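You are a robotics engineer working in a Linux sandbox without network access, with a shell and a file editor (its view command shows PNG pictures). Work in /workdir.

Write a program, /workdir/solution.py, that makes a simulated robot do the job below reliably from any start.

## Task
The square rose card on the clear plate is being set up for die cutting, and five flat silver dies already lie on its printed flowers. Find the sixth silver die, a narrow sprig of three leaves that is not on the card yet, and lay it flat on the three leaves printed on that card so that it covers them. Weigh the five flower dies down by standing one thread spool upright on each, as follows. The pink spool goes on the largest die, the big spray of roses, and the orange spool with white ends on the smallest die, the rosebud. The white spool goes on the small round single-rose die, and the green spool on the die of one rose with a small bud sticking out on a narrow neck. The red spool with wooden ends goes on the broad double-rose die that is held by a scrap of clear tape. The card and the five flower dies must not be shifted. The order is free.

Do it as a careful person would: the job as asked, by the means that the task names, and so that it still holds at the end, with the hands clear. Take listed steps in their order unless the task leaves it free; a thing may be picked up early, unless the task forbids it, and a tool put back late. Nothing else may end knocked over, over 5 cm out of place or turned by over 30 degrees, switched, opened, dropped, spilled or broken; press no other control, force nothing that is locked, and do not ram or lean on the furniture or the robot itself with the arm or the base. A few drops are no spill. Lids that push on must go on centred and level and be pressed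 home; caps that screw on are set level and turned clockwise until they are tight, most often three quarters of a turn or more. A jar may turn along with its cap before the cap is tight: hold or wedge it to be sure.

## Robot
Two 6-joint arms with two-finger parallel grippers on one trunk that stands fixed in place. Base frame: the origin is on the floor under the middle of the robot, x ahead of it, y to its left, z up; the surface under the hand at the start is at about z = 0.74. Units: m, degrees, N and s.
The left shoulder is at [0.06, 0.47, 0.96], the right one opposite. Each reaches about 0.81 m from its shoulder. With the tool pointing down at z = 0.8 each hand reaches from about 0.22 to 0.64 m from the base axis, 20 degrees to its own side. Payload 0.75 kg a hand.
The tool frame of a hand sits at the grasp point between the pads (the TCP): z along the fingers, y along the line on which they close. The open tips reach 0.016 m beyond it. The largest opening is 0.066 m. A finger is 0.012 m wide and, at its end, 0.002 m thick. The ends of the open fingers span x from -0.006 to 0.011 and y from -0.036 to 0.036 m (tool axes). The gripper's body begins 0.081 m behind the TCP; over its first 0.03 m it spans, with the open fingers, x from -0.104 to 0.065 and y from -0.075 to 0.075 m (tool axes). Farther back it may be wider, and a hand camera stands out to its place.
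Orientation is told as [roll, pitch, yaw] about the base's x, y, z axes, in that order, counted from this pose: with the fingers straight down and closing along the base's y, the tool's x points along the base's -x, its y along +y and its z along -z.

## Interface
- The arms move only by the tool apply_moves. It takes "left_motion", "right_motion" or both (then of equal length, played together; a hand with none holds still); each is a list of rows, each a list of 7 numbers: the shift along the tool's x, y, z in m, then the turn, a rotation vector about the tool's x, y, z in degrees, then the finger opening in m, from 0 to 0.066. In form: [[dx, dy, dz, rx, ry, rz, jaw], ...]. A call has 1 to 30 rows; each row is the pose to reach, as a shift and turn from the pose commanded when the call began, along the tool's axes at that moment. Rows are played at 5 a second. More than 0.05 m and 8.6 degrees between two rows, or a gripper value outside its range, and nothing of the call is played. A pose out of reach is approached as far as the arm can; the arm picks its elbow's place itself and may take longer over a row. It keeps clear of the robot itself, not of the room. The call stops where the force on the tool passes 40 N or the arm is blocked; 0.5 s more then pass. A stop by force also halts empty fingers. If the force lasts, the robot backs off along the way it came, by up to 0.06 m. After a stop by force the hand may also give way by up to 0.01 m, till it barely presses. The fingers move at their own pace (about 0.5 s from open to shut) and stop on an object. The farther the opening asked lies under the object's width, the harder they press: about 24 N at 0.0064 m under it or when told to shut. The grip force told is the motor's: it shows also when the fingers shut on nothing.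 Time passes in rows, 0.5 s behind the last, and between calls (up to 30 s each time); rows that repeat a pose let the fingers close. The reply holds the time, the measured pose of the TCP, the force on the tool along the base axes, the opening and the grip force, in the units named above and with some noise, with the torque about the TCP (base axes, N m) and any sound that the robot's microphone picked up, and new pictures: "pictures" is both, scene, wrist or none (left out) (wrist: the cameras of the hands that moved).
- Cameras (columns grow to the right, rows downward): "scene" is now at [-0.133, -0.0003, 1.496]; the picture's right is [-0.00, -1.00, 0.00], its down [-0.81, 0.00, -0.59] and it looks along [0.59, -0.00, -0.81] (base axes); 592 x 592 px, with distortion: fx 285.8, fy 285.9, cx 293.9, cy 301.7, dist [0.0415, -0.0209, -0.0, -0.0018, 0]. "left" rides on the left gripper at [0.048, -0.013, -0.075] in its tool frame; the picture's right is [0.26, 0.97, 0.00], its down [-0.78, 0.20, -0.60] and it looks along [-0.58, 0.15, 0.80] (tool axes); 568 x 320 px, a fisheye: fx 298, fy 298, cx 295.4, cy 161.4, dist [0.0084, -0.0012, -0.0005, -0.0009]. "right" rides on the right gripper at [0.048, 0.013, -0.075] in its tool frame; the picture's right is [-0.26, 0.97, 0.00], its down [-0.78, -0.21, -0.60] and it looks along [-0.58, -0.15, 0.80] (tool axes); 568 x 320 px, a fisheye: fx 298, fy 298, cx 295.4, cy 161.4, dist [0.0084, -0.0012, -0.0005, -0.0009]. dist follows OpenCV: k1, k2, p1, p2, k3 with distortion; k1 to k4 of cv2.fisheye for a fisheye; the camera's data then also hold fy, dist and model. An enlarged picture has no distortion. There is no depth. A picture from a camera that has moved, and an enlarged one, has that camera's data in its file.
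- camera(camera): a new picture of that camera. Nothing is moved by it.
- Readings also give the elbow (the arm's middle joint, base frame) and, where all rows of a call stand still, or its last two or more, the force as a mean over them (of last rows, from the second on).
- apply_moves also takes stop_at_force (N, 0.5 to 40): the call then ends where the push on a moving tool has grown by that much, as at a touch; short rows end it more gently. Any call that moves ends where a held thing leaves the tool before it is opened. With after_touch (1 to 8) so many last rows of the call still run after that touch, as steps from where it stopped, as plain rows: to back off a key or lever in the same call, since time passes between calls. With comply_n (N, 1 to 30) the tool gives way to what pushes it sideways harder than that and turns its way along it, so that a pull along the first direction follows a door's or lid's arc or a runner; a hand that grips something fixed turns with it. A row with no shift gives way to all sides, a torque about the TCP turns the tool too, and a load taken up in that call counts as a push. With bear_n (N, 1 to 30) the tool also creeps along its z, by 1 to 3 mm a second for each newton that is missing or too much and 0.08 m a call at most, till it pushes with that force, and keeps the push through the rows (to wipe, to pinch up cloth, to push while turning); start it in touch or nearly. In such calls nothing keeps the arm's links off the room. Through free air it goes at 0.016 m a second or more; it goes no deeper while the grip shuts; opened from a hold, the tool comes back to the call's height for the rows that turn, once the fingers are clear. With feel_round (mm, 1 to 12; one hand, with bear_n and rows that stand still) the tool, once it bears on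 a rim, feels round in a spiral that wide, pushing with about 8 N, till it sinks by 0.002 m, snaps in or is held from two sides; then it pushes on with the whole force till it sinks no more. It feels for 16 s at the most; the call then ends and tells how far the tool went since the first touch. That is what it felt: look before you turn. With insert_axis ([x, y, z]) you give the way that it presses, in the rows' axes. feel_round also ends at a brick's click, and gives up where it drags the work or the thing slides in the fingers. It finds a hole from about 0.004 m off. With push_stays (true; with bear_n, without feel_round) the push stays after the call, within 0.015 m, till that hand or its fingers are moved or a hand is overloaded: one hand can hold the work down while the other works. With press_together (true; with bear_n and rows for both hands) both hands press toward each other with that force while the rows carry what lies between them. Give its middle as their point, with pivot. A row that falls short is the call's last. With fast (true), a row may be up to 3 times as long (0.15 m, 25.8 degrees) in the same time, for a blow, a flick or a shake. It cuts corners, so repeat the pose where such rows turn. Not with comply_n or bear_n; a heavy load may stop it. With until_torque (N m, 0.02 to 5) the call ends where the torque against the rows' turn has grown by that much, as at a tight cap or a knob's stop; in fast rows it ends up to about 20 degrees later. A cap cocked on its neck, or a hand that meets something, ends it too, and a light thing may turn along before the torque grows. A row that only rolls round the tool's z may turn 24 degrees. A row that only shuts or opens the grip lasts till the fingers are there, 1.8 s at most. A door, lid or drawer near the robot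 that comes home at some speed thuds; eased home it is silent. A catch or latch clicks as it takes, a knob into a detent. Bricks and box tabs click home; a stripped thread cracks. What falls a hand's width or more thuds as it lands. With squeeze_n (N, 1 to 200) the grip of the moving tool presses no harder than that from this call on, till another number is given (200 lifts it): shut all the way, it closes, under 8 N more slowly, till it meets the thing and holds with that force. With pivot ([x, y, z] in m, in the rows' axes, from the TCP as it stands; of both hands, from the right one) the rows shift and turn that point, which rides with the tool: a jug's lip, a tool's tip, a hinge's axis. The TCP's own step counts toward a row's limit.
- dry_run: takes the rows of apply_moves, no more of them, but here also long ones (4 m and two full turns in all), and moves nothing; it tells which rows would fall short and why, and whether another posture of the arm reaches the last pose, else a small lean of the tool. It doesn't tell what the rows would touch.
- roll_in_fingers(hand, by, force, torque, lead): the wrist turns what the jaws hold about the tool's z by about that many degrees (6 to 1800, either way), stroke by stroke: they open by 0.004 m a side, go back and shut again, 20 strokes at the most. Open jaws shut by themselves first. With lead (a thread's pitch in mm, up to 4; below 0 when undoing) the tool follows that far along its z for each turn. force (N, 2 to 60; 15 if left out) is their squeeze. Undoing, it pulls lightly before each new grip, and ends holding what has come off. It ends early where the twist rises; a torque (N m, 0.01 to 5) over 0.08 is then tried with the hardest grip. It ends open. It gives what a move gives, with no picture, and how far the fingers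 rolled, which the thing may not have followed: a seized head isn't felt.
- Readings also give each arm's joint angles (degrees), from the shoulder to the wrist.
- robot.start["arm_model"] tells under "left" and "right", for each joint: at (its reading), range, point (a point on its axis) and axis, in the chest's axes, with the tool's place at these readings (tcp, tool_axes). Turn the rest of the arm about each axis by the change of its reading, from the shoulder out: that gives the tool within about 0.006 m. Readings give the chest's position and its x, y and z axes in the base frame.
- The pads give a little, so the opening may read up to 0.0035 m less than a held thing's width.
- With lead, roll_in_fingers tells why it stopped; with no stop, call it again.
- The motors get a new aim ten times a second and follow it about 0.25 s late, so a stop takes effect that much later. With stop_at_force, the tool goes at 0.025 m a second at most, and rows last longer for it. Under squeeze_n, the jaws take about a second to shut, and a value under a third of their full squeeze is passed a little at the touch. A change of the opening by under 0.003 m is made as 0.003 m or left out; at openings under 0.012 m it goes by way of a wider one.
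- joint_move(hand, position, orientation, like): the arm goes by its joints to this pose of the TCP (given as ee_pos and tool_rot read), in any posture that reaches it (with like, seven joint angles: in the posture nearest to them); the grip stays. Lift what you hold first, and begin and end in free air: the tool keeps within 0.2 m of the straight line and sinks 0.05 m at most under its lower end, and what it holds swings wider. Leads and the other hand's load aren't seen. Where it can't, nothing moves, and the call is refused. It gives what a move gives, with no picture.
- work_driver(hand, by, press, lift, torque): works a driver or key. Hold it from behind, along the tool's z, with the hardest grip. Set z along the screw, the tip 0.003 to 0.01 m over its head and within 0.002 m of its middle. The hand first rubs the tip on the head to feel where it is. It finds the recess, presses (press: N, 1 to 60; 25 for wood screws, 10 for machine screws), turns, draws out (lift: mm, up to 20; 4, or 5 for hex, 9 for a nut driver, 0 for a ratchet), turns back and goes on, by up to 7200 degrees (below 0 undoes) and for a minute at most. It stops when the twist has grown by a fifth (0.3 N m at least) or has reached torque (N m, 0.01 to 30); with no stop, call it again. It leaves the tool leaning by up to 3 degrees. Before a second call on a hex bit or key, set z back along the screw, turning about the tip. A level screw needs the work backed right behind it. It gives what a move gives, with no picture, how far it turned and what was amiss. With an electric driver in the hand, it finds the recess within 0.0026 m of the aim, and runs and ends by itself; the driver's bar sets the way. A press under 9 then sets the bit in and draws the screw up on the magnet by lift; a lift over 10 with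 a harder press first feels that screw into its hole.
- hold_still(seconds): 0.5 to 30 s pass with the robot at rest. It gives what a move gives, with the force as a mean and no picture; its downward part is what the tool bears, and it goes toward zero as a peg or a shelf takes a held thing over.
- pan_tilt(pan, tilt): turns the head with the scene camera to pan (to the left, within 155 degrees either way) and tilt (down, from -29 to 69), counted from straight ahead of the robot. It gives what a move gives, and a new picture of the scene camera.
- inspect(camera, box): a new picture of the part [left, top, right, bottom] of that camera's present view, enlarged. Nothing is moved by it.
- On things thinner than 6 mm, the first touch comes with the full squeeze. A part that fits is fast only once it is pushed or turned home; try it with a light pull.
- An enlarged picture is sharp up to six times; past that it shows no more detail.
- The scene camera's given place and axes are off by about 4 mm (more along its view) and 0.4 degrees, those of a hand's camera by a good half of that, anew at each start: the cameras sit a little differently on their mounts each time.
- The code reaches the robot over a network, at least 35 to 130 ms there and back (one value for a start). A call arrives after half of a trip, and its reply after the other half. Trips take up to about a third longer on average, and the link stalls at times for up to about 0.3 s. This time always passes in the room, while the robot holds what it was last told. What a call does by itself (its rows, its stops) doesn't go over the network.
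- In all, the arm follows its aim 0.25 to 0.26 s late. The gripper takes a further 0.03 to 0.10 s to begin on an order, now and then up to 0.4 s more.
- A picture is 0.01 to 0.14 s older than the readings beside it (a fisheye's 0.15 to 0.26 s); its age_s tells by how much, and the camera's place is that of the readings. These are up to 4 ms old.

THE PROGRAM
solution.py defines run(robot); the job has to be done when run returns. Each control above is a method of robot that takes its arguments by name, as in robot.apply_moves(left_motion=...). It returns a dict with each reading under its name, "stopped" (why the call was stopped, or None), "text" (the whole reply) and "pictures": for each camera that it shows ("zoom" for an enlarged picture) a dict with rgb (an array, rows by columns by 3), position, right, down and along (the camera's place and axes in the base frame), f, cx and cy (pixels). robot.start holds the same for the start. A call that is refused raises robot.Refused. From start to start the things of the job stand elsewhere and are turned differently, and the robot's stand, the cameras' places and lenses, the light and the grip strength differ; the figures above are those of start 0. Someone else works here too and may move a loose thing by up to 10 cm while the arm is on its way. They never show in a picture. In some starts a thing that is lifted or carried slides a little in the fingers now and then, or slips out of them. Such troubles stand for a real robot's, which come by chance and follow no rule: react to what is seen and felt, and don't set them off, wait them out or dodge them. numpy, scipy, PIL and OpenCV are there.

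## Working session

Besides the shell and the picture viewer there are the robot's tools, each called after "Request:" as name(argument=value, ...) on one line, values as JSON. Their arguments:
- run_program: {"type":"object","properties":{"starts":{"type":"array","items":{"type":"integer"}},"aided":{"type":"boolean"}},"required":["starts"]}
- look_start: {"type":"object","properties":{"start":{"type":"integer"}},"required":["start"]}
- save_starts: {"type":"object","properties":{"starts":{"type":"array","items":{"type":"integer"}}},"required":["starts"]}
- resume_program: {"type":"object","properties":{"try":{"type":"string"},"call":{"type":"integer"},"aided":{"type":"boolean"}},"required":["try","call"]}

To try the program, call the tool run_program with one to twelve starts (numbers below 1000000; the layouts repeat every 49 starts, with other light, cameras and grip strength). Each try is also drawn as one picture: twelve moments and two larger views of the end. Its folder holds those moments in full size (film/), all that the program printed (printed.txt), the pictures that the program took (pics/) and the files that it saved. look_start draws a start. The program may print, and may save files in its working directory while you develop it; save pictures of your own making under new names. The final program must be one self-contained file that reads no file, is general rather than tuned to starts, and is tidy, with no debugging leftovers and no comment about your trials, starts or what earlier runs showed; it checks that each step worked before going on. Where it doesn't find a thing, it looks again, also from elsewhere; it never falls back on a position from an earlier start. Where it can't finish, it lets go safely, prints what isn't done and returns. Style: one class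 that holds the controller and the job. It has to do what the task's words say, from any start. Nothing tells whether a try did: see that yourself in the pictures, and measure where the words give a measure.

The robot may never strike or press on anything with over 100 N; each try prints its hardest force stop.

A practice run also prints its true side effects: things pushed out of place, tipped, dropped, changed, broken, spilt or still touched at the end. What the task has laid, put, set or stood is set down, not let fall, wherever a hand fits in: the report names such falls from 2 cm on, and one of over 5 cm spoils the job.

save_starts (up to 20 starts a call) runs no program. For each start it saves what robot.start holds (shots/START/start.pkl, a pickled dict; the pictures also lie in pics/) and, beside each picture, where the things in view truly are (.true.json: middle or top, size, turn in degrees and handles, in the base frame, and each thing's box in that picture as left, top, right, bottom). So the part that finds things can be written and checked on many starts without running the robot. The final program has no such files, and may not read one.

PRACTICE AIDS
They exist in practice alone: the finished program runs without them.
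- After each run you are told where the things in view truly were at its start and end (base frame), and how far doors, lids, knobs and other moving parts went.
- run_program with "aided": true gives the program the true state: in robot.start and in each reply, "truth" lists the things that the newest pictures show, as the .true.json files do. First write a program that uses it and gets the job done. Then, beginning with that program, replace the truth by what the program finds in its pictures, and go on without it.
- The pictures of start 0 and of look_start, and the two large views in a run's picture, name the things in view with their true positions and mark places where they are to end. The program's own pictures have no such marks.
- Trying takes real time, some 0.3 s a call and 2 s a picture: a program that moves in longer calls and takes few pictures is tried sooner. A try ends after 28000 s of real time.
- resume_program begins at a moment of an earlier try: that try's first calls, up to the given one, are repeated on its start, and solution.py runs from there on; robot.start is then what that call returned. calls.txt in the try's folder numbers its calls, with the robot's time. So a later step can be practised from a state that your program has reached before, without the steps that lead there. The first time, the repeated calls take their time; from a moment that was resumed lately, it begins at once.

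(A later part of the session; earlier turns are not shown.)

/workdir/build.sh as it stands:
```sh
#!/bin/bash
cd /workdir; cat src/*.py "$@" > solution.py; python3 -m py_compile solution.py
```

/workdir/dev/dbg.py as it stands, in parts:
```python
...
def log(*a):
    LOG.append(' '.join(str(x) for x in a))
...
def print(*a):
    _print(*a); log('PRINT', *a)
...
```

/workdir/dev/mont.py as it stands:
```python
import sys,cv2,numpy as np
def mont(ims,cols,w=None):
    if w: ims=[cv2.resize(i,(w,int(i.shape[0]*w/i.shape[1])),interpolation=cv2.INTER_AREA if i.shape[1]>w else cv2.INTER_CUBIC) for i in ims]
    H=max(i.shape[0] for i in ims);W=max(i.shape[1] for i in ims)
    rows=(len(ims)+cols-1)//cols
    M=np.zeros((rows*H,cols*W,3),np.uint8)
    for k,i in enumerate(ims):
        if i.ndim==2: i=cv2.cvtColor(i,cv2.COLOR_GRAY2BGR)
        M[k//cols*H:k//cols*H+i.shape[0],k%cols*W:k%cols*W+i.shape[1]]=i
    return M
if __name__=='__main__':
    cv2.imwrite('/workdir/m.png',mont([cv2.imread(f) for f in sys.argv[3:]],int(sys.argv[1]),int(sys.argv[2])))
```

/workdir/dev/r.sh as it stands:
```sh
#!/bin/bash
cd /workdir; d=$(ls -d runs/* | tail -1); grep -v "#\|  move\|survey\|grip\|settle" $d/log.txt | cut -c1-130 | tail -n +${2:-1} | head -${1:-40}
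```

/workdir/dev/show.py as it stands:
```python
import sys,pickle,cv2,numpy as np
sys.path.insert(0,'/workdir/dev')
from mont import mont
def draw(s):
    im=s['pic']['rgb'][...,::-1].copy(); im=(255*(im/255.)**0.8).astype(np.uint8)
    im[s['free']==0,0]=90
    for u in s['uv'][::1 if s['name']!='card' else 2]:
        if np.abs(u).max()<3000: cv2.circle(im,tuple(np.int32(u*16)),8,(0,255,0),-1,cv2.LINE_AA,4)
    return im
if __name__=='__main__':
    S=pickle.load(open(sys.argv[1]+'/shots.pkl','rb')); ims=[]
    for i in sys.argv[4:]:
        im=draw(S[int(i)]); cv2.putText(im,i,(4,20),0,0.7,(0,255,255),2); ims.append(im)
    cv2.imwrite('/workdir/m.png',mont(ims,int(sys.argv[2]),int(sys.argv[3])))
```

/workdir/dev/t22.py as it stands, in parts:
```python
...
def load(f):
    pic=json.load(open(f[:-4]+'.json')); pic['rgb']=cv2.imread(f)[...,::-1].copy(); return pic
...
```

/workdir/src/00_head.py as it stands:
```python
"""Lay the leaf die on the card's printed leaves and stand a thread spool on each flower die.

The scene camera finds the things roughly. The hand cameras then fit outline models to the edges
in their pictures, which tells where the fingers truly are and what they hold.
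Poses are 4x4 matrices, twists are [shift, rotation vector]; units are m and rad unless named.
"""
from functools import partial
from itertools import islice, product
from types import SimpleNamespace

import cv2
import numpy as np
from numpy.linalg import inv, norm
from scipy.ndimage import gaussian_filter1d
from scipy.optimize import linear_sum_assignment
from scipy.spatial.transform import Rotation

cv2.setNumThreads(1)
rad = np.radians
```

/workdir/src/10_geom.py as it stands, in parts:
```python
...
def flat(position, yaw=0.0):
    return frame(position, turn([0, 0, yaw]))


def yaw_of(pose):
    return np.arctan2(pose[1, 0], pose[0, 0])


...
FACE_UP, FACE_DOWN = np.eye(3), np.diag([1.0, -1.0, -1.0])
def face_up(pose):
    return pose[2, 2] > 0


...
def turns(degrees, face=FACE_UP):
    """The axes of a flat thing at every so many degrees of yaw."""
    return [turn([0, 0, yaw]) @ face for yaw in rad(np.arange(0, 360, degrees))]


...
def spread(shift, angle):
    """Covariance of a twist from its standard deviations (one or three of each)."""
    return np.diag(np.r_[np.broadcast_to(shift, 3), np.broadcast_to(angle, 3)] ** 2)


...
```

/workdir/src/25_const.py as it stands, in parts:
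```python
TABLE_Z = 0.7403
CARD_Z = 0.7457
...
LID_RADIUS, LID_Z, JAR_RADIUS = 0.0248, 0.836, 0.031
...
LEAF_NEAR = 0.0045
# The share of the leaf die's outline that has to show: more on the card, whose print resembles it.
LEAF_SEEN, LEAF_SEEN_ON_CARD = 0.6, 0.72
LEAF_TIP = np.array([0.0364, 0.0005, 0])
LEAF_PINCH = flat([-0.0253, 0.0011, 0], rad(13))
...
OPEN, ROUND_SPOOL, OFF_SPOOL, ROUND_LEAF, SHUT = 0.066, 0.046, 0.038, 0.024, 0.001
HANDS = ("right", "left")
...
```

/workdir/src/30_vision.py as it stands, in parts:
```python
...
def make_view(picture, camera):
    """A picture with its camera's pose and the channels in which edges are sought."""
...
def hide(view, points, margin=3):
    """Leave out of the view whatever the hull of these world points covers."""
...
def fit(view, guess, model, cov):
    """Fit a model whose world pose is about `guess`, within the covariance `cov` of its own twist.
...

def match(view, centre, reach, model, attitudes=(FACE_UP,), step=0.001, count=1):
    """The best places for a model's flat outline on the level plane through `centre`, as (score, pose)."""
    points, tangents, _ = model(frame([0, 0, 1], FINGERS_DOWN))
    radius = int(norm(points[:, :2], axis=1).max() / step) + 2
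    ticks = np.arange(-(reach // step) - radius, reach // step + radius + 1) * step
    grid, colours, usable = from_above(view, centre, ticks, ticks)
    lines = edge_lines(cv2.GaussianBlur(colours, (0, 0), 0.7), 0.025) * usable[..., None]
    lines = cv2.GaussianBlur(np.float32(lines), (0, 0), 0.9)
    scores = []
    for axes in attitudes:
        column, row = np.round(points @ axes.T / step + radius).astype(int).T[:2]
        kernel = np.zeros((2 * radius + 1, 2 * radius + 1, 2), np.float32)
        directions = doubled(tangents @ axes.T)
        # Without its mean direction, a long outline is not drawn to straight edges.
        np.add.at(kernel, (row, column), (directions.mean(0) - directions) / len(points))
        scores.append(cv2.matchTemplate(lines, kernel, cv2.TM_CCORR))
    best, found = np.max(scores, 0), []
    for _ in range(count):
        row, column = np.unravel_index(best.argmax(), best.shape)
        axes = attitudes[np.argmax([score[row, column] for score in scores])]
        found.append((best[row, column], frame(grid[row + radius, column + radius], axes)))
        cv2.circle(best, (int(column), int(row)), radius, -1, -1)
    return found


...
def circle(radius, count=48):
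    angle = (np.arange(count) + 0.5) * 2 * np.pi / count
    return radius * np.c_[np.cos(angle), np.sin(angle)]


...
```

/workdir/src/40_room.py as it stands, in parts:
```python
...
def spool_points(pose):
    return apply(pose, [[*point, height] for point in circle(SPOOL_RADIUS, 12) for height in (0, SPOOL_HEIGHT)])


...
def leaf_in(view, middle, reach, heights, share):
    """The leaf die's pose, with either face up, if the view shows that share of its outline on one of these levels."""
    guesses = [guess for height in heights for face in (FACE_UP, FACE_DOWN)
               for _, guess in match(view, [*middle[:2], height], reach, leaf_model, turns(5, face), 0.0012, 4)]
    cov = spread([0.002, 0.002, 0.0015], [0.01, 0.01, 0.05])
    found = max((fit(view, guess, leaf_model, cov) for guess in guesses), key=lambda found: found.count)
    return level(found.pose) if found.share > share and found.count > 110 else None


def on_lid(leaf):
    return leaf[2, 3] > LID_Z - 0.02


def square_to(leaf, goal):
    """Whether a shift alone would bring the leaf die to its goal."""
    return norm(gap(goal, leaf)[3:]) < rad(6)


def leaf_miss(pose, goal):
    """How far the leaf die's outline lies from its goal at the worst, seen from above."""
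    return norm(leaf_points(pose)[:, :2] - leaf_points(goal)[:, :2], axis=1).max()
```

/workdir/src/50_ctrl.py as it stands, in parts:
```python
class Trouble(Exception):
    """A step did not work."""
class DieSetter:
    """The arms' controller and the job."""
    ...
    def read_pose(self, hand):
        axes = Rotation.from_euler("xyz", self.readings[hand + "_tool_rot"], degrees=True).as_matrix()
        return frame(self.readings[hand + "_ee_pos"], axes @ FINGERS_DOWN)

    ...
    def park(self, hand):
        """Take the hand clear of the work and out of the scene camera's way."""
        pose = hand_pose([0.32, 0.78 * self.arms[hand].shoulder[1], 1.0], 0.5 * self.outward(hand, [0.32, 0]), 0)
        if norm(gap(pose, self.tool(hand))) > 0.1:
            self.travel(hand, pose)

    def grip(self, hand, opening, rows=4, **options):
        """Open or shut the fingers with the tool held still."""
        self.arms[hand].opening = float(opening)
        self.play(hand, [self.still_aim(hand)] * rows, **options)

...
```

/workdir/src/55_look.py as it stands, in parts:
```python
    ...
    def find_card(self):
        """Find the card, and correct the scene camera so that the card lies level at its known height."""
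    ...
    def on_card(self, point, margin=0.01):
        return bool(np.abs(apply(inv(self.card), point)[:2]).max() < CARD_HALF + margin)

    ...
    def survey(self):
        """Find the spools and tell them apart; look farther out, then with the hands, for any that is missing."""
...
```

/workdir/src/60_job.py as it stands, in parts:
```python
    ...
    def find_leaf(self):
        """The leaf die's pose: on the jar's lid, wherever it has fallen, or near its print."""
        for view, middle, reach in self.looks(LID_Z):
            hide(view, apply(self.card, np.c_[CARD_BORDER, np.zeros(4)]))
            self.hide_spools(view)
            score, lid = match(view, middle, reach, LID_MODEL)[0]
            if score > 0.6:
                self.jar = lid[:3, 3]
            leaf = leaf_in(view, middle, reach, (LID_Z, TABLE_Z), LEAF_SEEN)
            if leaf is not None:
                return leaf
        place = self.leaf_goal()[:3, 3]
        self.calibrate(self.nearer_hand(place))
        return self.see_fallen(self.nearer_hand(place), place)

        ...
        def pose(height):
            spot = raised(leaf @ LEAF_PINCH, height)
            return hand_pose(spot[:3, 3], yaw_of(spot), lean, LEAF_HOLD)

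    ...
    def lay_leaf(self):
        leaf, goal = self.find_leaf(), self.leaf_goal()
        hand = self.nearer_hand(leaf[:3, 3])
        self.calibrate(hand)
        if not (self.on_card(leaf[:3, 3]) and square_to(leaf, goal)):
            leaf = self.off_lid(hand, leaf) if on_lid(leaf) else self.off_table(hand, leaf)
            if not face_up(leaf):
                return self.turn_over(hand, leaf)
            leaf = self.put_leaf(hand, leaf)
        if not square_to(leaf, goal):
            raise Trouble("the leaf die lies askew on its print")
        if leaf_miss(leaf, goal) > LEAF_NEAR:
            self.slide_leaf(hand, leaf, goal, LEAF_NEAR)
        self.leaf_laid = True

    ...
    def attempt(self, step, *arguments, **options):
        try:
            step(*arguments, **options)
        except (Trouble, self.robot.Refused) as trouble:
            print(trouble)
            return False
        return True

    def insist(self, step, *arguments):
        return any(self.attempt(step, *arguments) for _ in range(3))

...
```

Request:
run_program(starts=[135,136], aided=true)

```text
start 135: the program ran to its end; ended at 421 s after 285 calls; force stops 0; side effects: none; picture: runs/057_start135/film.png
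truly, at the start (base frame, m): leaf trio die middle [0.471, -0.201, 0.837], turned -90.0 degrees; leaves printed on the pink topper top [0.475, -0.006, 0.746], turned -92.0 degrees; thread spool middle [0.257, 0.269, 0.762], turned 150.0 degrees; rose spray die middle [0.42, 0.071, 0.746], turned -92.0 degrees; thread spool middle [0.332, -0.12, 0.762], turned -111.0 degrees; rose and bud die middle [0.394, 0.012, 0.746], turned -92.0 degrees; thread spool middle [0.244, 0.169, 0.762], turned -33.0 degrees; double rose die middle [0.478, 0.093, 0.746], turned -92.0 degrees; thread spool middle [0.373, 0.282, 0.762], turned 3.0 degrees; single rose die middle [0.49, 0.036, 0.746], turned -92.0 degrees; thread spool middle [0.268, -0.03, 0.762], turned 21.0 degrees; rosebud die middle [0.442, 0.002, 0.746], turned -92.0 degrees; bead jar lid middle [0.47, -0.2, 0.829], turned -90.0 degrees; lamp head middle [0.577, 0.213, 1.196], turned to -0.0 degrees (shut 0.0, open 60.0); bead jar middle [0.47, -0.2, 0.786], turned -90.0 degrees; brown non-stick liner middle [0.424, 0.084, 0.74], turned -90.0 degrees
truly, at the end (base frame, m): leaf trio die middle [0.474, -0.007, 0.746], turned -93.0 degrees; thread spool middle [0.416, 0.073, 0.768], turned -132.0 degrees; rose spray die middle [0.42, 0.071, 0.746], turned -92.0 degrees; thread spool middle [0.392, 0.008, 0.768], turned -137.0 degrees; rose and bud die middle [0.394, 0.012, 0.746], turned -92.0 degrees; thread spool middle [0.477, 0.092, 0.768], turned 56.0 degrees; double rose die middle [0.478, 0.093, 0.746], turned -92.0 degrees; thread spool middle [0.49, 0.039, 0.768], turned -23.0 degrees; single rose die middle [0.49, 0.036, 0.746], turned -92.0 degrees; thread spool middle [0.441, 0.005, 0.768], turned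 -33.0 degrees; rosebud die middle [0.442, 0.002, 0.746], turned -92.0 degrees; bead jar lid middle [0.47, -0.2, 0.829], turned -90.0 degrees; frosted plastic shim middle [0.29, 0.474, 0.74], turned -52.0 degrees; bead jar middle [0.47, -0.2, 0.786], turned -90.0 degrees; clear grid ruler middle [0.535, 0.424, 0.741], turned 23.0 degrees; lamp head middle [0.577, 0.213, 1.196], turned to -0.0 degrees (shut 0.0, open 60.0)
truly, parts that move: lamp head turns from 0 (shut) to 60 (open) degrees: -0 at the start, -0 to -0 on the way, -0 at the end
the leaf die is not to be seen
injected: not seen
injected: not seen
injected slip
injected slip
injected slip

start 136: the program ran to its end; ended at 407 s after 288 calls; force stops 0; side effects: none; picture: runs/057_start136/film.png
truly, at the start (base frame, m): leaf trio die middle [0.521, -0.201, 0.837], turned -90.0 degrees; leaves printed on the pink topper top [0.525, -0.006, 0.746], turned -92.0 degrees; thread spool middle [0.309, 0.266, 0.762], turned 6.0 degrees; rose spray die middle [0.47, 0.071, 0.746], turned -92.0 degrees; thread spool middle [0.336, -0.033, 0.762], turned 81.0 degrees; rose and bud die middle [0.444, 0.012, 0.746], turned -92.0 degrees; thread spool middle [0.295, 0.158, 0.762], turned 133.0 degrees; double rose die middle [0.528, 0.093, 0.746], turned -92.0 degrees; thread spool middle [0.36, 0.283, 0.762], turned 3.0 degrees; single rose die middle [0.54, 0.036, 0.746], turned -92.0 degrees; thread spool middle [0.335, 0.029, 0.762], turned -13.0 degrees; rosebud die middle [0.492, 0.002, 0.746], turned -92.0 degrees; lamp head middle [0.627, 0.213, 1.196], turned to -0.0 degrees (shut 0.0, open 60.0); brown non-stick liner middle [0.474, 0.084, 0.74], turned -90.0 degrees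; frosted plastic shim middle [0.34, 0.474, 0.74], turned -52.0 degrees; scored cutting plate middle [0.468, 0.051, 0.744], turned -91.0 degrees
truly, at the end (base frame, m): leaf trio die middle [0.524, -0.006, 0.746], turned -93.0 degrees; thread spool middle [0.465, 0.073, 0.768], turned 9.0 degrees; rose spray die middle [0.47, 0.071, 0.746], turned -92.0 degrees; thread spool middle [0.442, 0.008, 0.768], turned 45.0 degrees; rose and bud die middle [0.444, 0.012, 0.746], turned -92.0 degrees; thread spool middle [0.528, 0.097, 0.768], turned 169.0 degrees; double rose die middle [0.528, 0.094, 0.746], turned -92.0 degrees; thread spool middle [0.539, 0.038, 0.768], turned 21.0 degrees; single rose die middle [0.54, 0.036, 0.746], turned -92.0 degrees; thread spool middle [0.49, 0.006, 0.768], turned -35.0 degrees; rosebud die middle [0.492, 0.002, 0.746], turned -92.0 degrees; frosted plastic shim middle [0.34, 0.474, 0.74], turned -52.0 degrees; bead jar lid middle [0.52, -0.2, 0.829], turned -90.0 degrees; bead jar middle [0.52, -0.2, 0.786], turned -90.0 degrees; clear grid ruler middle [0.585, 0.424, 0.741], turned 23.0 degrees; lamp head middle [0.627, 0.213, 1.196], turned to -0.0 degrees (shut 0.0, open 60.0)
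truly, parts that move: lamp head turns from 0 (shut) to 60 (open) degrees: -0 at the start, -0 to -0 on the way, -0 at the end
the leaf die is not to be seen
injected: not seen
injected: not seen
injected slip
injected slip
injected slip
```

```bash
cd /workdir; for d in runs/057_*; do grep "CARRY\|PRINT\|STOPPED\|SOUND\|bare\|after slip\|release\|see_overhang" $d/log.txt | cut -c1-120; grep -B18 "bare print" $d/log.txt | grep leaf | awk '{print $3}' | sort | tail -2; done
```

```text
PRINT the leaf die is not to be seen
bare print gives a die: False
  see_overhang c29 t44 [-0.3  1.6  0.1]
  see_overhang c41 t61 [10.6  1.2 -0.1]
CARRY 1 blind
PRINT injected: not seen
  release c54 t84 ('right', 0.0264) 0.0263
  see_overhang c60 t98 [10.2  0.7 -0.1]
CARRY 2 None
  release c78 t122 ('right', 0.0182) 0.0182
CARRY 3 blind
PRINT injected: not seen
  release c106 t167 ('left', 0.0372) 0.0372
CARRY 4 slip
opening after slip 0.0268
PRINT injected slip
  release c123 t193 ('left', 0.0408) 0.0408
CARRY 5 None
  release c146 t222 ('left', 0.038) 0.0382
CARRY 6 slipend
opening after slip 0.0268
PRINT injected slip
  release c164 t255 ('left', 0.0408) 0.0408
CARRY 7 None
  release c187 t284 ('left', 0.038) 0.0382
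CARRY 8 None
  release c212 t318 ('right', 0.038) 0.0382
CARRY 9 slip
opening after slip 0.0268
PRINT injected slip
  release c230 t349 ('left', 0.0408) 0.0408
CARRY 10 None
  release c253 t379 ('left', 0.038) 0.0382
CARRY 11 None
  release c280 t414 ('right', 0.038) 0.0382
0.43
leaf
PRINT the leaf die is not to be seen
bare print gives a die: False
  see_overhang c29 t42 [-0.4  1.6  0.2]
  see_overhang c39 t57 [10.2  1.3 -0.1]
CARRY 1 blind
PRINT injected: not seen
  release c53 t81 ('right', 0.0263) 0.0263
  see_overhang c59 t95 [10.7  0.5  0.1]
CARRY 2 None
  release c84 t124 ('right', 0.0183) 0.0183
CARRY 3 blind
PRINT injected: not seen
  release c112 t169 ('left', 0.0366) 0.0366
CARRY 4 slip
opening after slip 0.0267
PRINT injected slip
  release c130 t198 ('left', 0.0407) 0.0407
CARRY 5 None
  release c153 t228 ('left', 0.038) 0.0382
CARRY 6 slipend
opening after slip 0.0268
PRINT injected slip
  release c171 t257 ('left', 0.0408) 0.0408
CARRY 7 None
  release c193 t284 ('left', 0.038) 0.0382
CARRY 8 None
  release c218 t317 ('right', 0.038) 0.0383
CARRY 9 slip
opening after slip 0.0256
PRINT injected slip
  release c236 t343 ('left', 0.0396) 0.0396
CARRY 10 None
  release c259 t370 ('left', 0.038) 0.0384
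CARRY 11 None
  release c283 t400 ('right', 0.038) 0.038
0.43
leaf
```

```bash
cd /workdir; cat > dev/x9.py <<'E'

def _run(robot):
    J = DieSetter(robot); hand = 'right'
    d = DROP
    robot.apply_moves(right_motion=[[d[0] / 3, d[1] / 3, 0.004, 0, 0, d[2] / 3, 0], [d[0] * 2 / 3, d[1] * 2 / 3, 0.007, 0, 0, d[2] * 2 / 3, 0]] + [[d[0], d[1], 0.01, 0, 0, d[2], 0]] * 3 + [[d[0], d[1], 0.01, 0, 0, d[2], 0.03]] * 3)
    J.readings = robot.apply_moves(right_motion=[[0, 0, -0.03, 0, 0, 0, 0.03]] * 3); J.arms[hand].command = J.read_pose(hand)
    J.grip(hand, OPEN, squeeze_n=200)
    J.find_card(); J.survey()
    for _ in range(4):
        J.attempt(J.lay_leaf)
        for hand in HANDS: J.insist(J.put_back, hand)
        if J.leaf_laid: break
    log('laid', J.leaf_laid); J.park('right'); J.survey()
DROP = (0.003, -0.008, 0)
E
./build.sh dev/dbg.py dev/x9.py
```

```text
(no output)
```

Request:
resume_program(try="038_start6", call=51, aided=true)

```text
start 6: the program ran to its end; ended at 203 s after 64 calls; force stops 0; side effects: none; picture: runs/058_start6/film.png
truly, at the start (base frame, m): leaf trio die middle [0.521, -0.251, 0.837], turned -90.0 degrees; leaves printed on the pink topper top [0.525, -0.056, 0.746], turned -92.0 degrees; thread spool middle [0.322, 0.175, 0.762], turned -95.0 degrees; rose spray die middle [0.47, 0.021, 0.746], turned -92.0 degrees; thread spool middle [0.333, -0.134, 0.762], turned 92.0 degrees; rose and bud die middle [0.444, -0.038, 0.746], turned -92.0 degrees; thread spool middle [0.315, 0.113, 0.762], turned -155.0 degrees; double rose die middle [0.528, 0.043, 0.746], turned -92.0 degrees; thread spool middle [0.401, 0.232, 0.762], turned -82.0 degrees; single rose die middle [0.54, -0.014, 0.746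], turned -92.0 degrees; thread spool middle [0.306, -0.06, 0.762], turned -43.0 degrees; rosebud die middle [0.492, -0.048, 0.746], turned -92.0 degrees; bead jar lid middle [0.52, -0.25, 0.829], turned -90.0 degrees; lamp head middle [0.627, 0.163, 1.196], turned to -0.0 degrees (shut 0.0, open 60.0); bead jar middle [0.52, -0.25, 0.786], turned -90.0 degrees; brown non-stick liner middle [0.474, 0.034, 0.74], turned -90.0 degrees
truly, at the end (base frame, m): leaf trio die middle [0.525, -0.055, 0.746], turned -93.0 degrees; leaves printed on the pink topper top [0.525, -0.056, 0.746], turned -92.0 degrees; thread spool middle [0.322, 0.175, 0.762], turned -95.0 degrees; rose spray die middle [0.47, 0.021, 0.746], turned -92.0 degrees; thread spool middle [0.333, -0.134, 0.762], turned 92.0 degrees; rose and bud die middle [0.444, -0.038, 0.746], turned -92.0 degrees; thread spool middle [0.315, 0.113, 0.762], turned -155.0 degrees; double rose die middle [0.528, 0.043, 0.746], turned -92.0 degrees; thread spool middle [0.401, 0.232, 0.762], turned -82.0 degrees; single rose die middle [0.54, -0.014, 0.746], turned -92.0 degrees; thread spool middle [0.306, -0.06, 0.762], turned -43.0 degrees; rosebud die middle [0.492, -0.048, 0.746], turned -92.0 degrees; frosted plastic shim middle [0.341, 0.424, 0.74], turned -52.0 degrees; bead jar lid middle [0.52, -0.25, 0.829], turned -90.0 degrees; bead jar middle [0.52, -0.25, 0.786], turned -90.0 degrees; clear grid ruler middle [0.585, 0.374, 0.741], turned 23.0 degrees
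truly, parts that move: lamp head turns from 0 (shut) to 60 (open) degrees: -0 at the start, -0 to -0 on the way, -0 at the end
```

```bash
cd /workdir; dev/r.sh 60; sed -i 's/^DROP = .*/DROP = (0.003, -0.006, 20)/' dev/x9.py; ./build.sh dev/dbg.py dev/x9.py
```

```text
see_fallen c46 t178 [525.  -62.6 746.4] yaw 26 True
see_fallen c49 t181 [525.2 -62.4 746.3] yaw 26 True
      TRUE leaf trio die (0.527, -0.057, 0.746, -93.0, 0)
      TRUE leaf trio die (0.527, -0.056, 0.746, -93.0, 0)
      TRUE leaf trio die (0.525, -0.055, 0.746, -93.0, 0)
see_fallen c58 t197 [522.9 -56.3 745.8] yaw 26 True
laid True
```

Request:
resume_program(try="038_start6", call=51, aided=true)

```text
start 6: the program ran to its end; ended at 343 s after 92 calls; force stops 0; side effects: none; picture: runs/059_start6/film.png
truly, at the start (base frame, m): leaf trio die middle [0.521, -0.251, 0.837], turned -90.0 degrees; leaves printed on the pink topper top [0.525, -0.056, 0.746], turned -92.0 degrees; thread spool middle [0.322, 0.175, 0.762], turned -95.0 degrees; rose spray die middle [0.47, 0.021, 0.746], turned -92.0 degrees; thread spool middle [0.333, -0.134, 0.762], turned 92.0 degrees; rose and bud die middle [0.444, -0.038, 0.746], turned -92.0 degrees; thread spool middle [0.315, 0.113, 0.762], turned -155.0 degrees; double rose die middle [0.528, 0.043, 0.746], turned -92.0 degrees; thread spool middle [0.401, 0.232, 0.762], turned -82.0 degrees; single rose die middle [0.54, -0.014, 0.746], turned -92.0 degrees; thread spool middle [0.306, -0.06, 0.762], turned -43.0 degrees; rosebud die middle [0.492, -0.048, 0.746], turned -92.0 degrees; bead jar lid middle [0.52, -0.25, 0.829], turned -90.0 degrees; lamp head middle [0.627, 0.163, 1.196], turned to -0.0 degrees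 (shut 0.0, open 60.0); bead jar middle [0.52, -0.25, 0.786], turned -90.0 degrees; brown non-stick liner middle [0.474, 0.034, 0.74], turned -90.0 degrees
truly, at the end (base frame, m): leaf trio die middle [0.527, -0.067, 0.746], turned -111.0 degrees; leaves printed on the pink topper top [0.525, -0.056, 0.746], turned -92.0 degrees; thread spool middle [0.322, 0.175, 0.762], turned -95.0 degrees; rose spray die middle [0.47, 0.021, 0.746], turned -92.0 degrees; thread spool middle [0.333, -0.134, 0.762], turned 92.0 degrees; rose and bud die middle [0.444, -0.038, 0.746], turned -92.0 degrees; thread spool middle [0.315, 0.113, 0.762], turned -155.0 degrees; double rose die middle [0.528, 0.043, 0.746], turned -92.0 degrees; thread spool middle [0.401, 0.232, 0.762], turned -82.0 degrees; single rose die middle [0.54, -0.014, 0.746], turned -92.0 degrees; thread spool middle [0.306, -0.06, 0.762], turned -43.0 degrees; rosebud die middle [0.492, -0.048, 0.746], turned -92.0 degrees; frosted plastic shim middle [0.341, 0.424, 0.74], turned -52.0 degrees; bead jar lid middle [0.52, -0.25, 0.829], turned -90.0 degrees; bead jar middle [0.52, -0.25, 0.786], turned -90.0 degrees; clear grid ruler middle [0.585, 0.374, 0.741], turned 23.0 degrees
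truly, parts that move: lamp head turns from 0 (shut) to 60 (open) degrees: -0 at the start, -0 to -0 on the way, -0 at the end; cutter power button slides from 0 (shut) to 2 (open) mm: -0 at the start, -0 to -0 on the way, -0 at the end; cutter pause button slides from 0 (shut) to 2 (open) mm: -0 at the start, -0 to -0 on the way, -0 at the end
the leaf die is not to be seen
the leaf die is not to be seen
the leaf die is not to be seen
the leaf die is not to be seen
```

```bash
cd /workdir; dev/r.sh 100 | awk '!/TRUE leaf/ || NR<4'
```

```text
find_edge c27 t141 (np.float64(0.3917231514871582),) -0.33276200125773
PRINT the leaf die is not to be seen
PRINT the leaf die is not to be seen
find_edge c64 t230 (np.float64(0.3917231514871582),) -0.33276200125773
PRINT the leaf die is not to be seen
PRINT the leaf die is not to be seen
laid False
```

```bash
cd /workdir; awk '/#/ && /leaf/ && $3>0.55 || /PRINT|find_edge|see_fallen/' runs/059_start6/log.txt | cut -c1-130 | head -20
```

```text
   #64 leaf 0.56 n146 d [2.3 1.9 0.2] [ 0.1 -0.2 -5.3] at [ 658.5 -695.5  835.8] yaw 90.3 tilt 179.8
   #87 leaf 0.66 n174 d [-3.6 -4.8  2.1] [-0.   0.  -3.5] at [570.5 576.4 738.2] yaw 33.5 tilt 180.0
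find_edge c27 t141 (np.float64(0.3917231514871582),) -0.33276200125773
PRINT the leaf die is not to be seen
PRINT the leaf die is not to be seen
   #339 leaf 0.65 n170 d [-3.   0.6  2. ] [ 0.1  0.2 -6.7] at [545.8 560.5 742.3] yaw -131.7 tilt 0.2
find_edge c64 t230 (np.float64(0.3917231514871582),) -0.33276200125773
PRINT the leaf die is not to be seen
   #435 leaf 0.56 n148 d [-1.2 -1.2  0.6] [ 0.   0.2 -1.4] at [570.7 581.5 739.7] yaw 36.4 tilt 179.8
PRINT the leaf die is not to be seen
```

```bash
cd /workdir; awk '/PRINT/{n++} n==1' runs/059_start6/log.txt | tail -19 | cut -c1-130; python3 dev/show.py runs/059_start6 1 800 $(awk '/PRINT/{n++} n==1' runs/059_start6/log.txt | tail -8 | head -1 | awk '{print substr($1,2)}')
```

```text
  move c54 t221 l to [ 320.   366.7 1000. ] miss [ 0.5 -0.5  0.9] h-31 l0
  move c55 t224 r to [ 456.4 -117.   890. ] miss [-2.9 -1.1  2.5] h42 l15
   #250 card 0.76 n751 d [ 1.4 -1.  -0.6] [-0.2  0.  -0. ] at [488.1  -1.8 745.1] yaw -2.0 tilt 0.2
   #251 leaf 0.35 n91 d [-9.3 -4.8 -4.1] [ 0.   0.2 -3.9] at [519.1 -71.5 737.2] yaw 1.1 tilt 0.2
   #252 leaf 0.23 n60 d [-3.2 -3.9 -3. ] [-0.1 -0.1 14.3] at [568.  -75.7 738.3] yaw -5.7 tilt 0.1
   #253 leaf 0.29 n75 d [ 1.  -2.1  1.8] [0.1 0.4 0.3] at [482.2 -45.  743.1] yaw -59.7 tilt 0.4
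   #254 leaf 0.24 n62 d [ 1.  -0.4 -0.2] [ 0.  -0.1  3.2] at [508.9 -14.4 741.1] yaw -156.8 tilt 0.1
   #255 leaf 0.32 n83 d [-4.8 -7.2  0.5] [  0.2  -0.1 -11.3] at [552.3 -74.2 740.8] yaw 176.3 tilt 179.8
   #256 leaf 0.25 n66 d [ 0.4 -0.4  0.1] [-0.  -0.   1.7] at [475.6 -39.9 741.2] yaw -91.7 tilt 179.9
   #257 leaf 0.26 n69 d [ 0.8 -2.2 -1.9] [-0.2 -0.1  0. ] at [508.2 -59.  743.2] yaw 150.0 tilt 179.8
   #258 leaf 0.29 n76 d [-2.4 -7.9 -4.3] [ 0.   0.2 -0.7] at [568.4 -27.1 745.6] yaw -94.3 tilt 179.8
   #259 leaf 0.37 n96 d [ 0.6 -1.   0.5] [0.1 0.2 1. ] at [525.3 -58.1 746.2] yaw 31.0 tilt 0.2
   #260 leaf 0.24 n63 d [-3.1 -3.1 -3.5] [-0.1  0.  14.4] at [564.8 -77.4 742.2] yaw -5.6 tilt 0.1
   #261 leaf 0.31 n80 d [ 0.9 -1.7 -0.2] [ 0.1  0.1 -0.2] at [481.3 -46.  745.5] yaw -60.2 tilt 0.2
   #262 leaf 0.29 n75 d [ 0.4 -0.7 -0.4] [-0.2 -0.   2. ] at [565.6 -35.6 745.3] yaw -148.0 tilt 0.2
   #263 leaf 0.41 n107 d [ 3.7 -5.4  3.9] [ 0.   0.2 -9.5] at [541.  -72.6 741.8] yaw 174.5 tilt 179.8
   #264 leaf 0.24 n64 d [-0.2 -0.4  1.3] [-0.   0.5  1.8] at [474.4 -41.7 744.4] yaw -91.8 tilt 179.5
   #265 leaf 0.30 n79 d [ 0.6 -2.1 -0.1] [ 0.   0.  -0.4] at [507.3 -60.3 745.8] yaw 150.4 tilt 180.0
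   #266 leaf 0.30 n78 d [-2.5 -8.  -4.1] [-0.   0.2 -0.7] at [565.  -29.4 749.8] yaw -94.3 tilt 179.8
```

View /workdir/m.png

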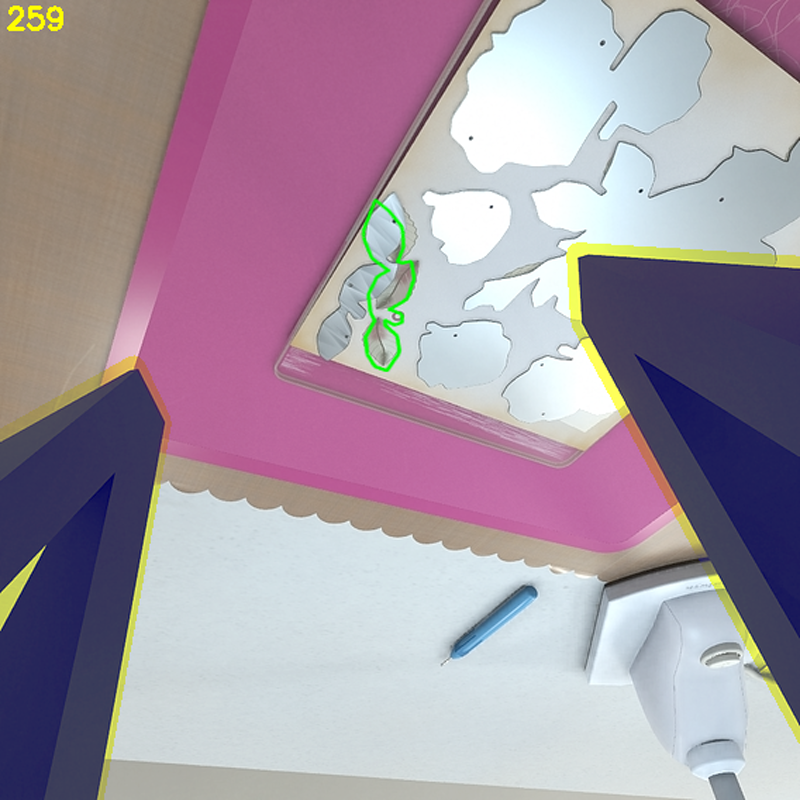

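```bash
cd /workdir; python3 - <<'E'
def rep(a,b,cnt=1):
    global s
    assert s.count(a)>=1,a
    s=s.replace(a,b)
s=open('src/30_vision.py').read()
rep("step=0.001, count=1):","step=0.001, count=1, apart=0.016):")
rep("cv2.circle(best, (int(column), int(row)), radius, -1, -1)","cv2.circle(best, (int(column), int(row)), round(apart / step), -1, -1)")
open('src/30_vision.py','w').write(s)
s=open('src/40_room.py').read()
rep("turns(5, face), 0.0012, 4)]","turns(5, face), 0.0012, 6, 0.006)]")
open('src/40_room.py','w').write(s)
s=open('src/25_const.py').read()
rep("""# The share of the leaf die's outline that has to show: more on the card, whose print resembles it.
LEAF_SEEN, LEAF_SEEN_ON_CARD = 0.6, 0.72
""","""# The share of the leaf die's outline that has to show where it is expected, and among look-alikes.
LEAF_LIKELY, LEAF_SURE = 0.6, 0.72
""")
open('src/25_const.py','w').write(s)
s=open('src/60_job.py').read()
rep("LEAF_SEEN_ON_CARD","LEAF_SURE")
rep("(LID_Z, TABLE_Z), LEAF_SEEN)","(LID_Z, TABLE_Z), LEAF_SURE)")
rep("LEAF_SEEN","LEAF_LIKELY")
open('src/60_job.py','w').write(s)
E
cat > dev/cand.py <<'E'
import sys,pickle,time
exec(''.join(open('/workdir/src/'+f).read() for f in ('00_head.py','10_geom.py','20_shapes.py','25_const.py','30_vision.py','40_room.py')))
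for d,i,mid,reach,hs in (('059_start6',259,[.525,-.056],.05,(TABLE_Z+.001,CARD_Z)),('055_start9',88,[.42,-.17],.24,(LID_Z,TABLE_Z)),('055_start9',10,[.42,-.17],.24,(LID_Z,TABLE_Z))):
    S=pickle.load(open('/workdir/runs/%s/shots.pkl'%d,'rb')); s=S[i]
    v=make_view(s['pic'],s['camera']); v.free=s['free'].copy(); t=time.time()
    if s['scene']:
        for q in S[:10]:
            if q['name']=='spool' and q['share']>.5: hide(v,spool_points(q['pose']))
    cov=spread([0.002, 0.002, 0.0015], [0.01, 0.01, 0.05]); o=[]
    for h in hs:
      for face in (FACE_UP,FACE_DOWN):
        for k,(sc,g) in enumerate(match(v,[*mid,h],reach,leaf_model,turns(5,face),0.0012,6,0.006)):
            r=fit(v,g,leaf_model,cov); o.append((r.share*(r.count>110),k,sc,r.pose[:3,3]*1000))
    o.sort(key=lambda x:-x[0])
    print(d,i,' | '.join('%.2f k%d sc%.2f (%.0f,%.0f,%.0f)'%(a,k,sc,*p) for a,k,sc,p in o[:3]),'%.1fs'%(time.time()-t))
E
python3 dev/cand.py
```

```text
059_start6 259 0.00 k0 sc0.27 (529,-56,741) | 0.00 k1 sc0.26 (521,-71,738) | 0.00 k2 sc0.18 (568,-76,738) 3.1s
055_start9 88 0.90 k3 sc0.17 (331,-238,740) | 0.48 k4 sc0.17 (532,-272,739) | 0.44 k3 sc0.18 (421,-224,833) 7.7s
055_start9 10 0.86 k0 sc0.31 (454,-177,740) | 0.50 k1 sc0.20 (445,-182,740) | 0.48 k3 sc0.17 (532,-271,739) 7.6s
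```

```bash
cd /workdir; cat > dev/cand2.py <<'E'
import sys,pickle,time
exec(''.join(open('/workdir/src/'+f).read() for f in ('00_head.py','10_geom.py','20_shapes.py','25_const.py','30_vision.py','40_room.py')))
S=pickle.load(open('/workdir/runs/059_start6/shots.pkl','rb')); s=S[259]
v=make_view(s['pic'],s['camera']); v.free=s['free'].copy()
cov=spread([0.002, 0.002, 0.0015], [0.01, 0.01, 0.05])
r=fit(v,flat([.525,-.068,CARD_Z],rad(8)),leaf_model,cov); print(r.share,r.pose[:3,3],np.degrees(yaw_of(r.pose)))
for st in (0.0012,0.0008,0.0006):
  print([(round(float(sc),2),np.round(g[:2,3]*1000).tolist(),round(np.degrees(yaw_of(g)))) for sc,g in match(v,[.525,-.056,CARD_Z],.05,leaf_model,turns(5),st,6,0.006)])
  print(match(v,r.pose[:3,3],.0025,leaf_model,[r.pose[:3,:3]],st)[0][0])
E
python3 dev/cand2.py
```

```text
0.9045801526717557 [ 0.52560744 -0.06794438  0.74562387] 7.561729089316931
[(0.27, [525.0, -68.0], 5), (0.27, [525.0, -57.0], 30), (0.18, [568.0, -75.0], -20), (0.17, [520.0, -62.0], -155), (0.16, [544.0, -46.0], 115), (0.16, [482.0, -44.0], -60)]
0.29867536
[(0.3, [526.0, -67.0], 10), (0.28, [525.0, -58.0], 30), (0.18, [556.0, -46.0], 90), (0.17, [520.0, -62.0], -155), (0.17, [482.0, -45.0], -60), (0.17, [555.0, -65.0], 60)]
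0.35634202
[(0.32, [526.0, -67.0], 10), (0.29, [525.0, -57.0], 30), (0.18, [521.0, -62.0], -155), (0.17, [556.0, -46.0], 90), (0.17, [482.0, -45.0], -60), (0.16, [567.0, -77.0], -35)]
0.39219838
```

```bash
cd /workdir; cat >> dev/cand2.py <<'E'
g=match(v,[.525,-.056,CARD_Z],.05,leaf_model,turns(5),0.0012,6,0.006)[0][1]
for c in (cov,spread([0.001, 0.001, 0.001], [0.005, 0.005, 0.03]),spread(0.0007, [0.005, 0.005, 0.02])):
    r=fit(v,g,leaf_model,c); print(r.share,r.count,r.pose[:3,3],np.degrees(yaw_of(r.pose)))
E
python3 dev/cand2.py | tail -3; sed -i 's/cov=spread(\[0.002, 0.002, 0.0015\], \[0.01, 0.01, 0.05\]); o=/cov=spread(0.001, [0.005, 0.005, 0.03]); o=/' dev/cand.py; python3 dev/cand.py
```

```text
0.3053435114503817 80 [ 0.52249171 -0.07333887  0.74333381] -0.08317478947070352
0.9007633587786259 236 [ 0.52560071 -0.06796028  0.74564565] 7.5027198890835125
0.8969465648854962 235 [ 0.52553958 -0.0680084   0.74575012] 7.45503998447289
059_start6 259 0.90 k0 sc0.27 (526,-68,746) | 0.89 k1 sc0.26 (528,-67,742) | 0.56 k0 sc0.22 (546,-68,745) 3.2s
055_start9 88 0.90 k3 sc0.17 (331,-238,740) | 0.49 k4 sc0.17 (532,-272,739) | 0.43 k5 sc0.17 (489,-233,740) 7.6s
055_start9 10 0.86 k0 sc0.31 (454,-177,740) | 0.48 k2 sc0.17 (489,-233,741) | 0.48 k1 sc0.20 (445,-182,740) 7.8s
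```

```bash
cd /workdir; sed -i 's/    cov = spread(\[0.002, 0.002, 0.0015\], \[0.01, 0.01, 0.05\])/    cov = spread(0.001, [0.005, 0.005, 0.03])/' src/40_room.py; grep -n "cov = " src/40_room.py; cat > dev/cand3.py <<'E'
import sys,pickle,time,glob
exec(''.join(open('/workdir/src/'+f).read() for f in ('00_head.py','10_geom.py','20_shapes.py','25_const.py','30_vision.py','40_room.py')))
_fit=fit; R=[]
def fit(*a):
    r=_fit(*a); R.append(r); return r
for d in sorted(glob.glob('/workdir/runs/039*')+glob.glob('/workdir/runs/04[09]*'))[int(sys.argv[1])::2]:
    S=[s for s in pickle.load(open(d+'/shots.pkl','rb')) if s['name']=='leaf' and s['scene']]
    s=max(S,key=lambda s:s['share']); v=make_view(s['pic'],s['camera']); v.free=s['free'].copy(); R.clear()
    p=leaf_in(v,[.42,-.17],.24,(LID_Z,TABLE_Z),LEAF_SURE)
    print('%.2f/%.2f/%.1f'%(max(r.share for r in R),max([r.share for r in R if not on_lid(r.pose)]),norm(p[:3,3]-s['pose'][:3,3])*1000),end=' ',flush=True)
E
(python3 dev/cand3.py 0 > /tmp/a & python3 dev/cand3.py 1 > /tmp/b; wait); cat /tmp/a /tmp/b; ./build.sh dev/dbg.py dev/x9.py
```

```text
75:    cov = spread(0.001, [0.005, 0.005, 0.03])
0.87/0.61/0.3 0.88/0.67/0.4 0.85/0.60/0.9 0.89/0.65/0.3 0.90/0.53/0.3 0.92/0.50/0.4 0.87/0.45/0.7 0.88/0.63/0.6 0.93/0.47/0.2 0.87/0.51/0.1 0.94/0.63/0.5 0.96/0.41/0.5 0.92/0.45/0.2 0.87/0.68/0.9 0.91/0.65/0.6 0.89/0.63/0.3 0.90/0.69/0.5 0.92/0.54/0.5 0.95/0.66/0.6 0.87/0.53/0.1 0.92/0.62/1.0 0.96/0.62/0.4 0.90/0.62/0.3 0.95/0.61/0.5 0.92/0.60/0.1 0.92/0.52/0.9 0.92/0.55/0.1 0.92/0.68/0.4 0.95/0.59/0.2 0.86/0.52/0.2 0.92/0.45/0.1 0.90/0.62/0.3 0.90/0.51/0.1 0.90/0.59/0.7 
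```

Request:
resume_program(try="038_start6", call=51, aided=true)

```text
start 6: the program ran to its end; ended at 277 s after 88 calls; force stops 0; side effects: none; picture: runs/060_start6/film.png
truly, at the start (base frame, m): leaf trio die middle [0.521, -0.251, 0.837], turned -90.0 degrees; leaves printed on the pink topper top [0.525, -0.056, 0.746], turned -92.0 degrees; thread spool middle [0.322, 0.175, 0.762], turned -95.0 degrees; rose spray die middle [0.47, 0.021, 0.746], turned -92.0 degrees; thread spool middle [0.333, -0.134, 0.762], turned 92.0 degrees; rose and bud die middle [0.444, -0.038, 0.746], turned -92.0 degrees; thread spool middle [0.315, 0.113, 0.762], turned -155.0 degrees; double rose die middle [0.528, 0.043, 0.746], turned -92.0 degrees; thread spool middle [0.401, 0.232, 0.762], turned -82.0 degrees; single rose die middle [0.54, -0.014, 0.746], turned -92.0 degrees; thread spool middle [0.306, -0.06, 0.762], turned -43.0 degrees; rosebud die middle [0.492, -0.048, 0.746], turned -92.0 degrees; bead jar lid middle [0.52, -0.25, 0.829], turned -90.0 degrees; lamp head middle [0.627, 0.163, 1.196], turned to -0.0 degrees (shut 0.0, open 60.0); bead jar middle [0.52, -0.25, 0.786], turned -90.0 degrees; brown non-stick liner middle [0.474, 0.034, 0.74], turned -90.0 degrees
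truly, at the end (base frame, m): leaf trio die middle [0.516, -0.087, 0.744], turned -120.0 degrees; leaves printed on the pink topper top [0.523, -0.059, 0.746], turned -93.0 degrees; thread spool middle [0.322, 0.175, 0.762], turned -95.0 degrees; rose spray die middle [0.469, 0.019, 0.746], turned -93.0 degrees; thread spool middle [0.333, -0.134, 0.762], turned 92.0 degrees; rose and bud die middle [0.442, -0.04, 0.746], turned -93.0 degrees; thread spool middle [0.315, 0.113, 0.762], turned -155.0 degrees; double rose die middle [0.528, 0.039, 0.746], turned -93.0 degrees; thread spool middle [0.401, 0.232, 0.762], turned -82.0 degrees; single rose die middle [0.539, -0.018, 0.746], turned -93.0 degrees; thread spool middle [0.306, -0.06, 0.762], turned -43.0 degrees; rosebud die middle [0.49, -0.05, 0.746], turned -93.0 degrees; frosted plastic shim middle [0.341, 0.424, 0.74], turned -52.0 degrees; bead jar lid middle [0.52, -0.25, 0.829], turned -90.0 degrees; bead jar middle [0.52, -0.25, 0.786], turned -90.0 degrees; clear grid ruler middle [0.585, 0.374, 0.741], turned 23.0 degrees
truly, parts that move: lamp head turns from 0 (shut) to 60 (open) degrees: -0 at the start, -0 to -0 on the way, -0 at the end
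the leaf die is not to be seen
the leaf die is not to be seen
the leaf die is not to be seen
the leaf die is not to be seen
```

```bash
cd /workdir; dev/r.sh 100 | awk '!/TRUE leaf/ || NR<14'
```

```text
see_fallen c46 t185 [527.5 -65.2 742.1] yaw 11 True
find_edge c48 t191 (np.float64(0.391717274994156),) -0.3327641828953063
see_fallen c51 t194 [525.5 -66.7 745.5] yaw 11 True
      TRUE leaf trio die (0.516, -0.087, 0.744, -120.0, 15)
      TRUE rose spray die (0.469, 0.019, 0.746, -93.0, 0)
      TRUE rose and bud die (0.442, -0.04, 0.746, -93.0, 0)
      TRUE double rose die (0.528, 0.039, 0.746, -93.0, 0)
      TRUE single rose die (0.539, -0.018, 0.746, -93.0, 0)
      TRUE rosebud die (0.49, -0.05, 0.746, -93.0, 0)
      TRUE pink rose topper card (0.488, -0.002, 0.746, -93.0, 0)
PRINT the leaf die is not to be seen
find_edge c67 t224 (np.float64(0.391717274994156),) -0.3327641828953063
PRINT the leaf die is not to be seen
find_edge c73 t242 (np.float64(0.391717274994156),) -0.3327641828953063
PRINT the leaf die is not to be seen
find_edge c79 t259 (np.float64(0.391717274994156),) -0.3327641828953063
PRINT the leaf die is not to be seen
laid False
```

```bash
cd /workdir; python3 - <<'E'
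def rep(a,b,cnt=1):
    global s
    assert s.count(a)>=1,a
    s=s.replace(a,b)
s=open('src/40_room.py').read()
a=s.index("def square_to("); b=s.index("def leaf_miss(")
s=s[:a]+s[b:]
open('src/40_room.py','w').write(s)
s=open('src/60_job.py').read()
rep("if not (self.on_card(leaf[:3, 3]) and square_to(leaf, goal)):","if not self.on_card(leaf[:3, 3]):")
rep('''        if not square_to(leaf, goal):
            raise Trouble("the leaf die lies askew on its print")
''','''        if not face_up(leaf):
            raise Trouble("the leaf die lies face down on the card")
''')
open('src/60_job.py','w').write(s)
E
sed -i 's/range(4):/range(2):/' dev/x9.py; ./build.sh dev/dbg.py dev/x9.py
```

```text
(no output)
```

Request:
resume_program(try="038_start6", call=51, aided=true)

```text
start 6: the program ran to its end; ended at 733 s after 276 calls; force stops 0; side effects: none; picture: runs/061_start6/film.png
truly, at the start (base frame, m): leaf trio die middle [0.521, -0.251, 0.837], turned -90.0 degrees; leaves printed on the pink topper top [0.525, -0.056, 0.746], turned -92.0 degrees; thread spool middle [0.322, 0.175, 0.762], turned -95.0 degrees; rose spray die middle [0.47, 0.021, 0.746], turned -92.0 degrees; thread spool middle [0.333, -0.134, 0.762], turned 92.0 degrees; rose and bud die middle [0.444, -0.038, 0.746], turned -92.0 degrees; thread spool middle [0.315, 0.113, 0.762], turned -155.0 degrees; double rose die middle [0.528, 0.043, 0.746], turned -92.0 degrees; thread spool middle [0.401, 0.232, 0.762], turned -82.0 degrees; single rose die middle [0.54, -0.014, 0.746], turned -92.0 degrees; thread spool middle [0.306, -0.06, 0.762], turned -43.0 degrees; rosebud die middle [0.492, -0.048, 0.746], turned -92.0 degrees; bead jar lid middle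 [0.52, -0.25, 0.829], turned -90.0 degrees; lamp head middle [0.627, 0.163, 1.196], turned to -0.0 degrees (shut 0.0, open 60.0); bead jar middle [0.52, -0.25, 0.786], turned -90.0 degrees; brown non-stick liner middle [0.474, 0.034, 0.74], turned -90.0 degrees
truly, at the end (base frame, m): leaf trio die middle [0.523, -0.05, 0.746], turned -102.0 degrees; leaves printed on the pink topper top [0.524, -0.05, 0.746], turned -92.0 degrees; thread spool middle [0.322, 0.175, 0.762], turned -95.0 degrees; rose spray die middle [0.469, 0.027, 0.746], turned -92.0 degrees; thread spool middle [0.333, -0.134, 0.762], turned 92.0 degrees; rose and bud die middle [0.443, -0.032, 0.746], turned -92.0 degrees; thread spool middle [0.315, 0.113, 0.762], turned -155.0 degrees; double rose die middle [0.527, 0.049, 0.746], turned -92.0 degrees; thread spool middle [0.401, 0.232, 0.762], turned -82.0 degrees; single rose die middle [0.539, -0.008, 0.746], turned -92.0 degrees; thread spool middle [0.306, -0.06, 0.762], turned -43.0 degrees; rosebud die middle [0.491, -0.041, 0.746], turned -92.0 degrees; frosted plastic shim middle [0.341, 0.424, 0.74], turned -52.0 degrees; bead jar lid middle [0.52, -0.25, 0.829], turned -90.0 degrees; bead jar middle [0.52, -0.25, 0.786], turned -90.0 degrees; clear grid ruler middle [0.585, 0.374, 0.741], turned 23.0 degrees
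truly, parts that move: lamp head turns from 0 (shut) to 60 (open) degrees: -0 at the start, -0 to -0 on the way, -0 at the end
the leaf die does not slide to its place
the leaf die does not slide to its place
```

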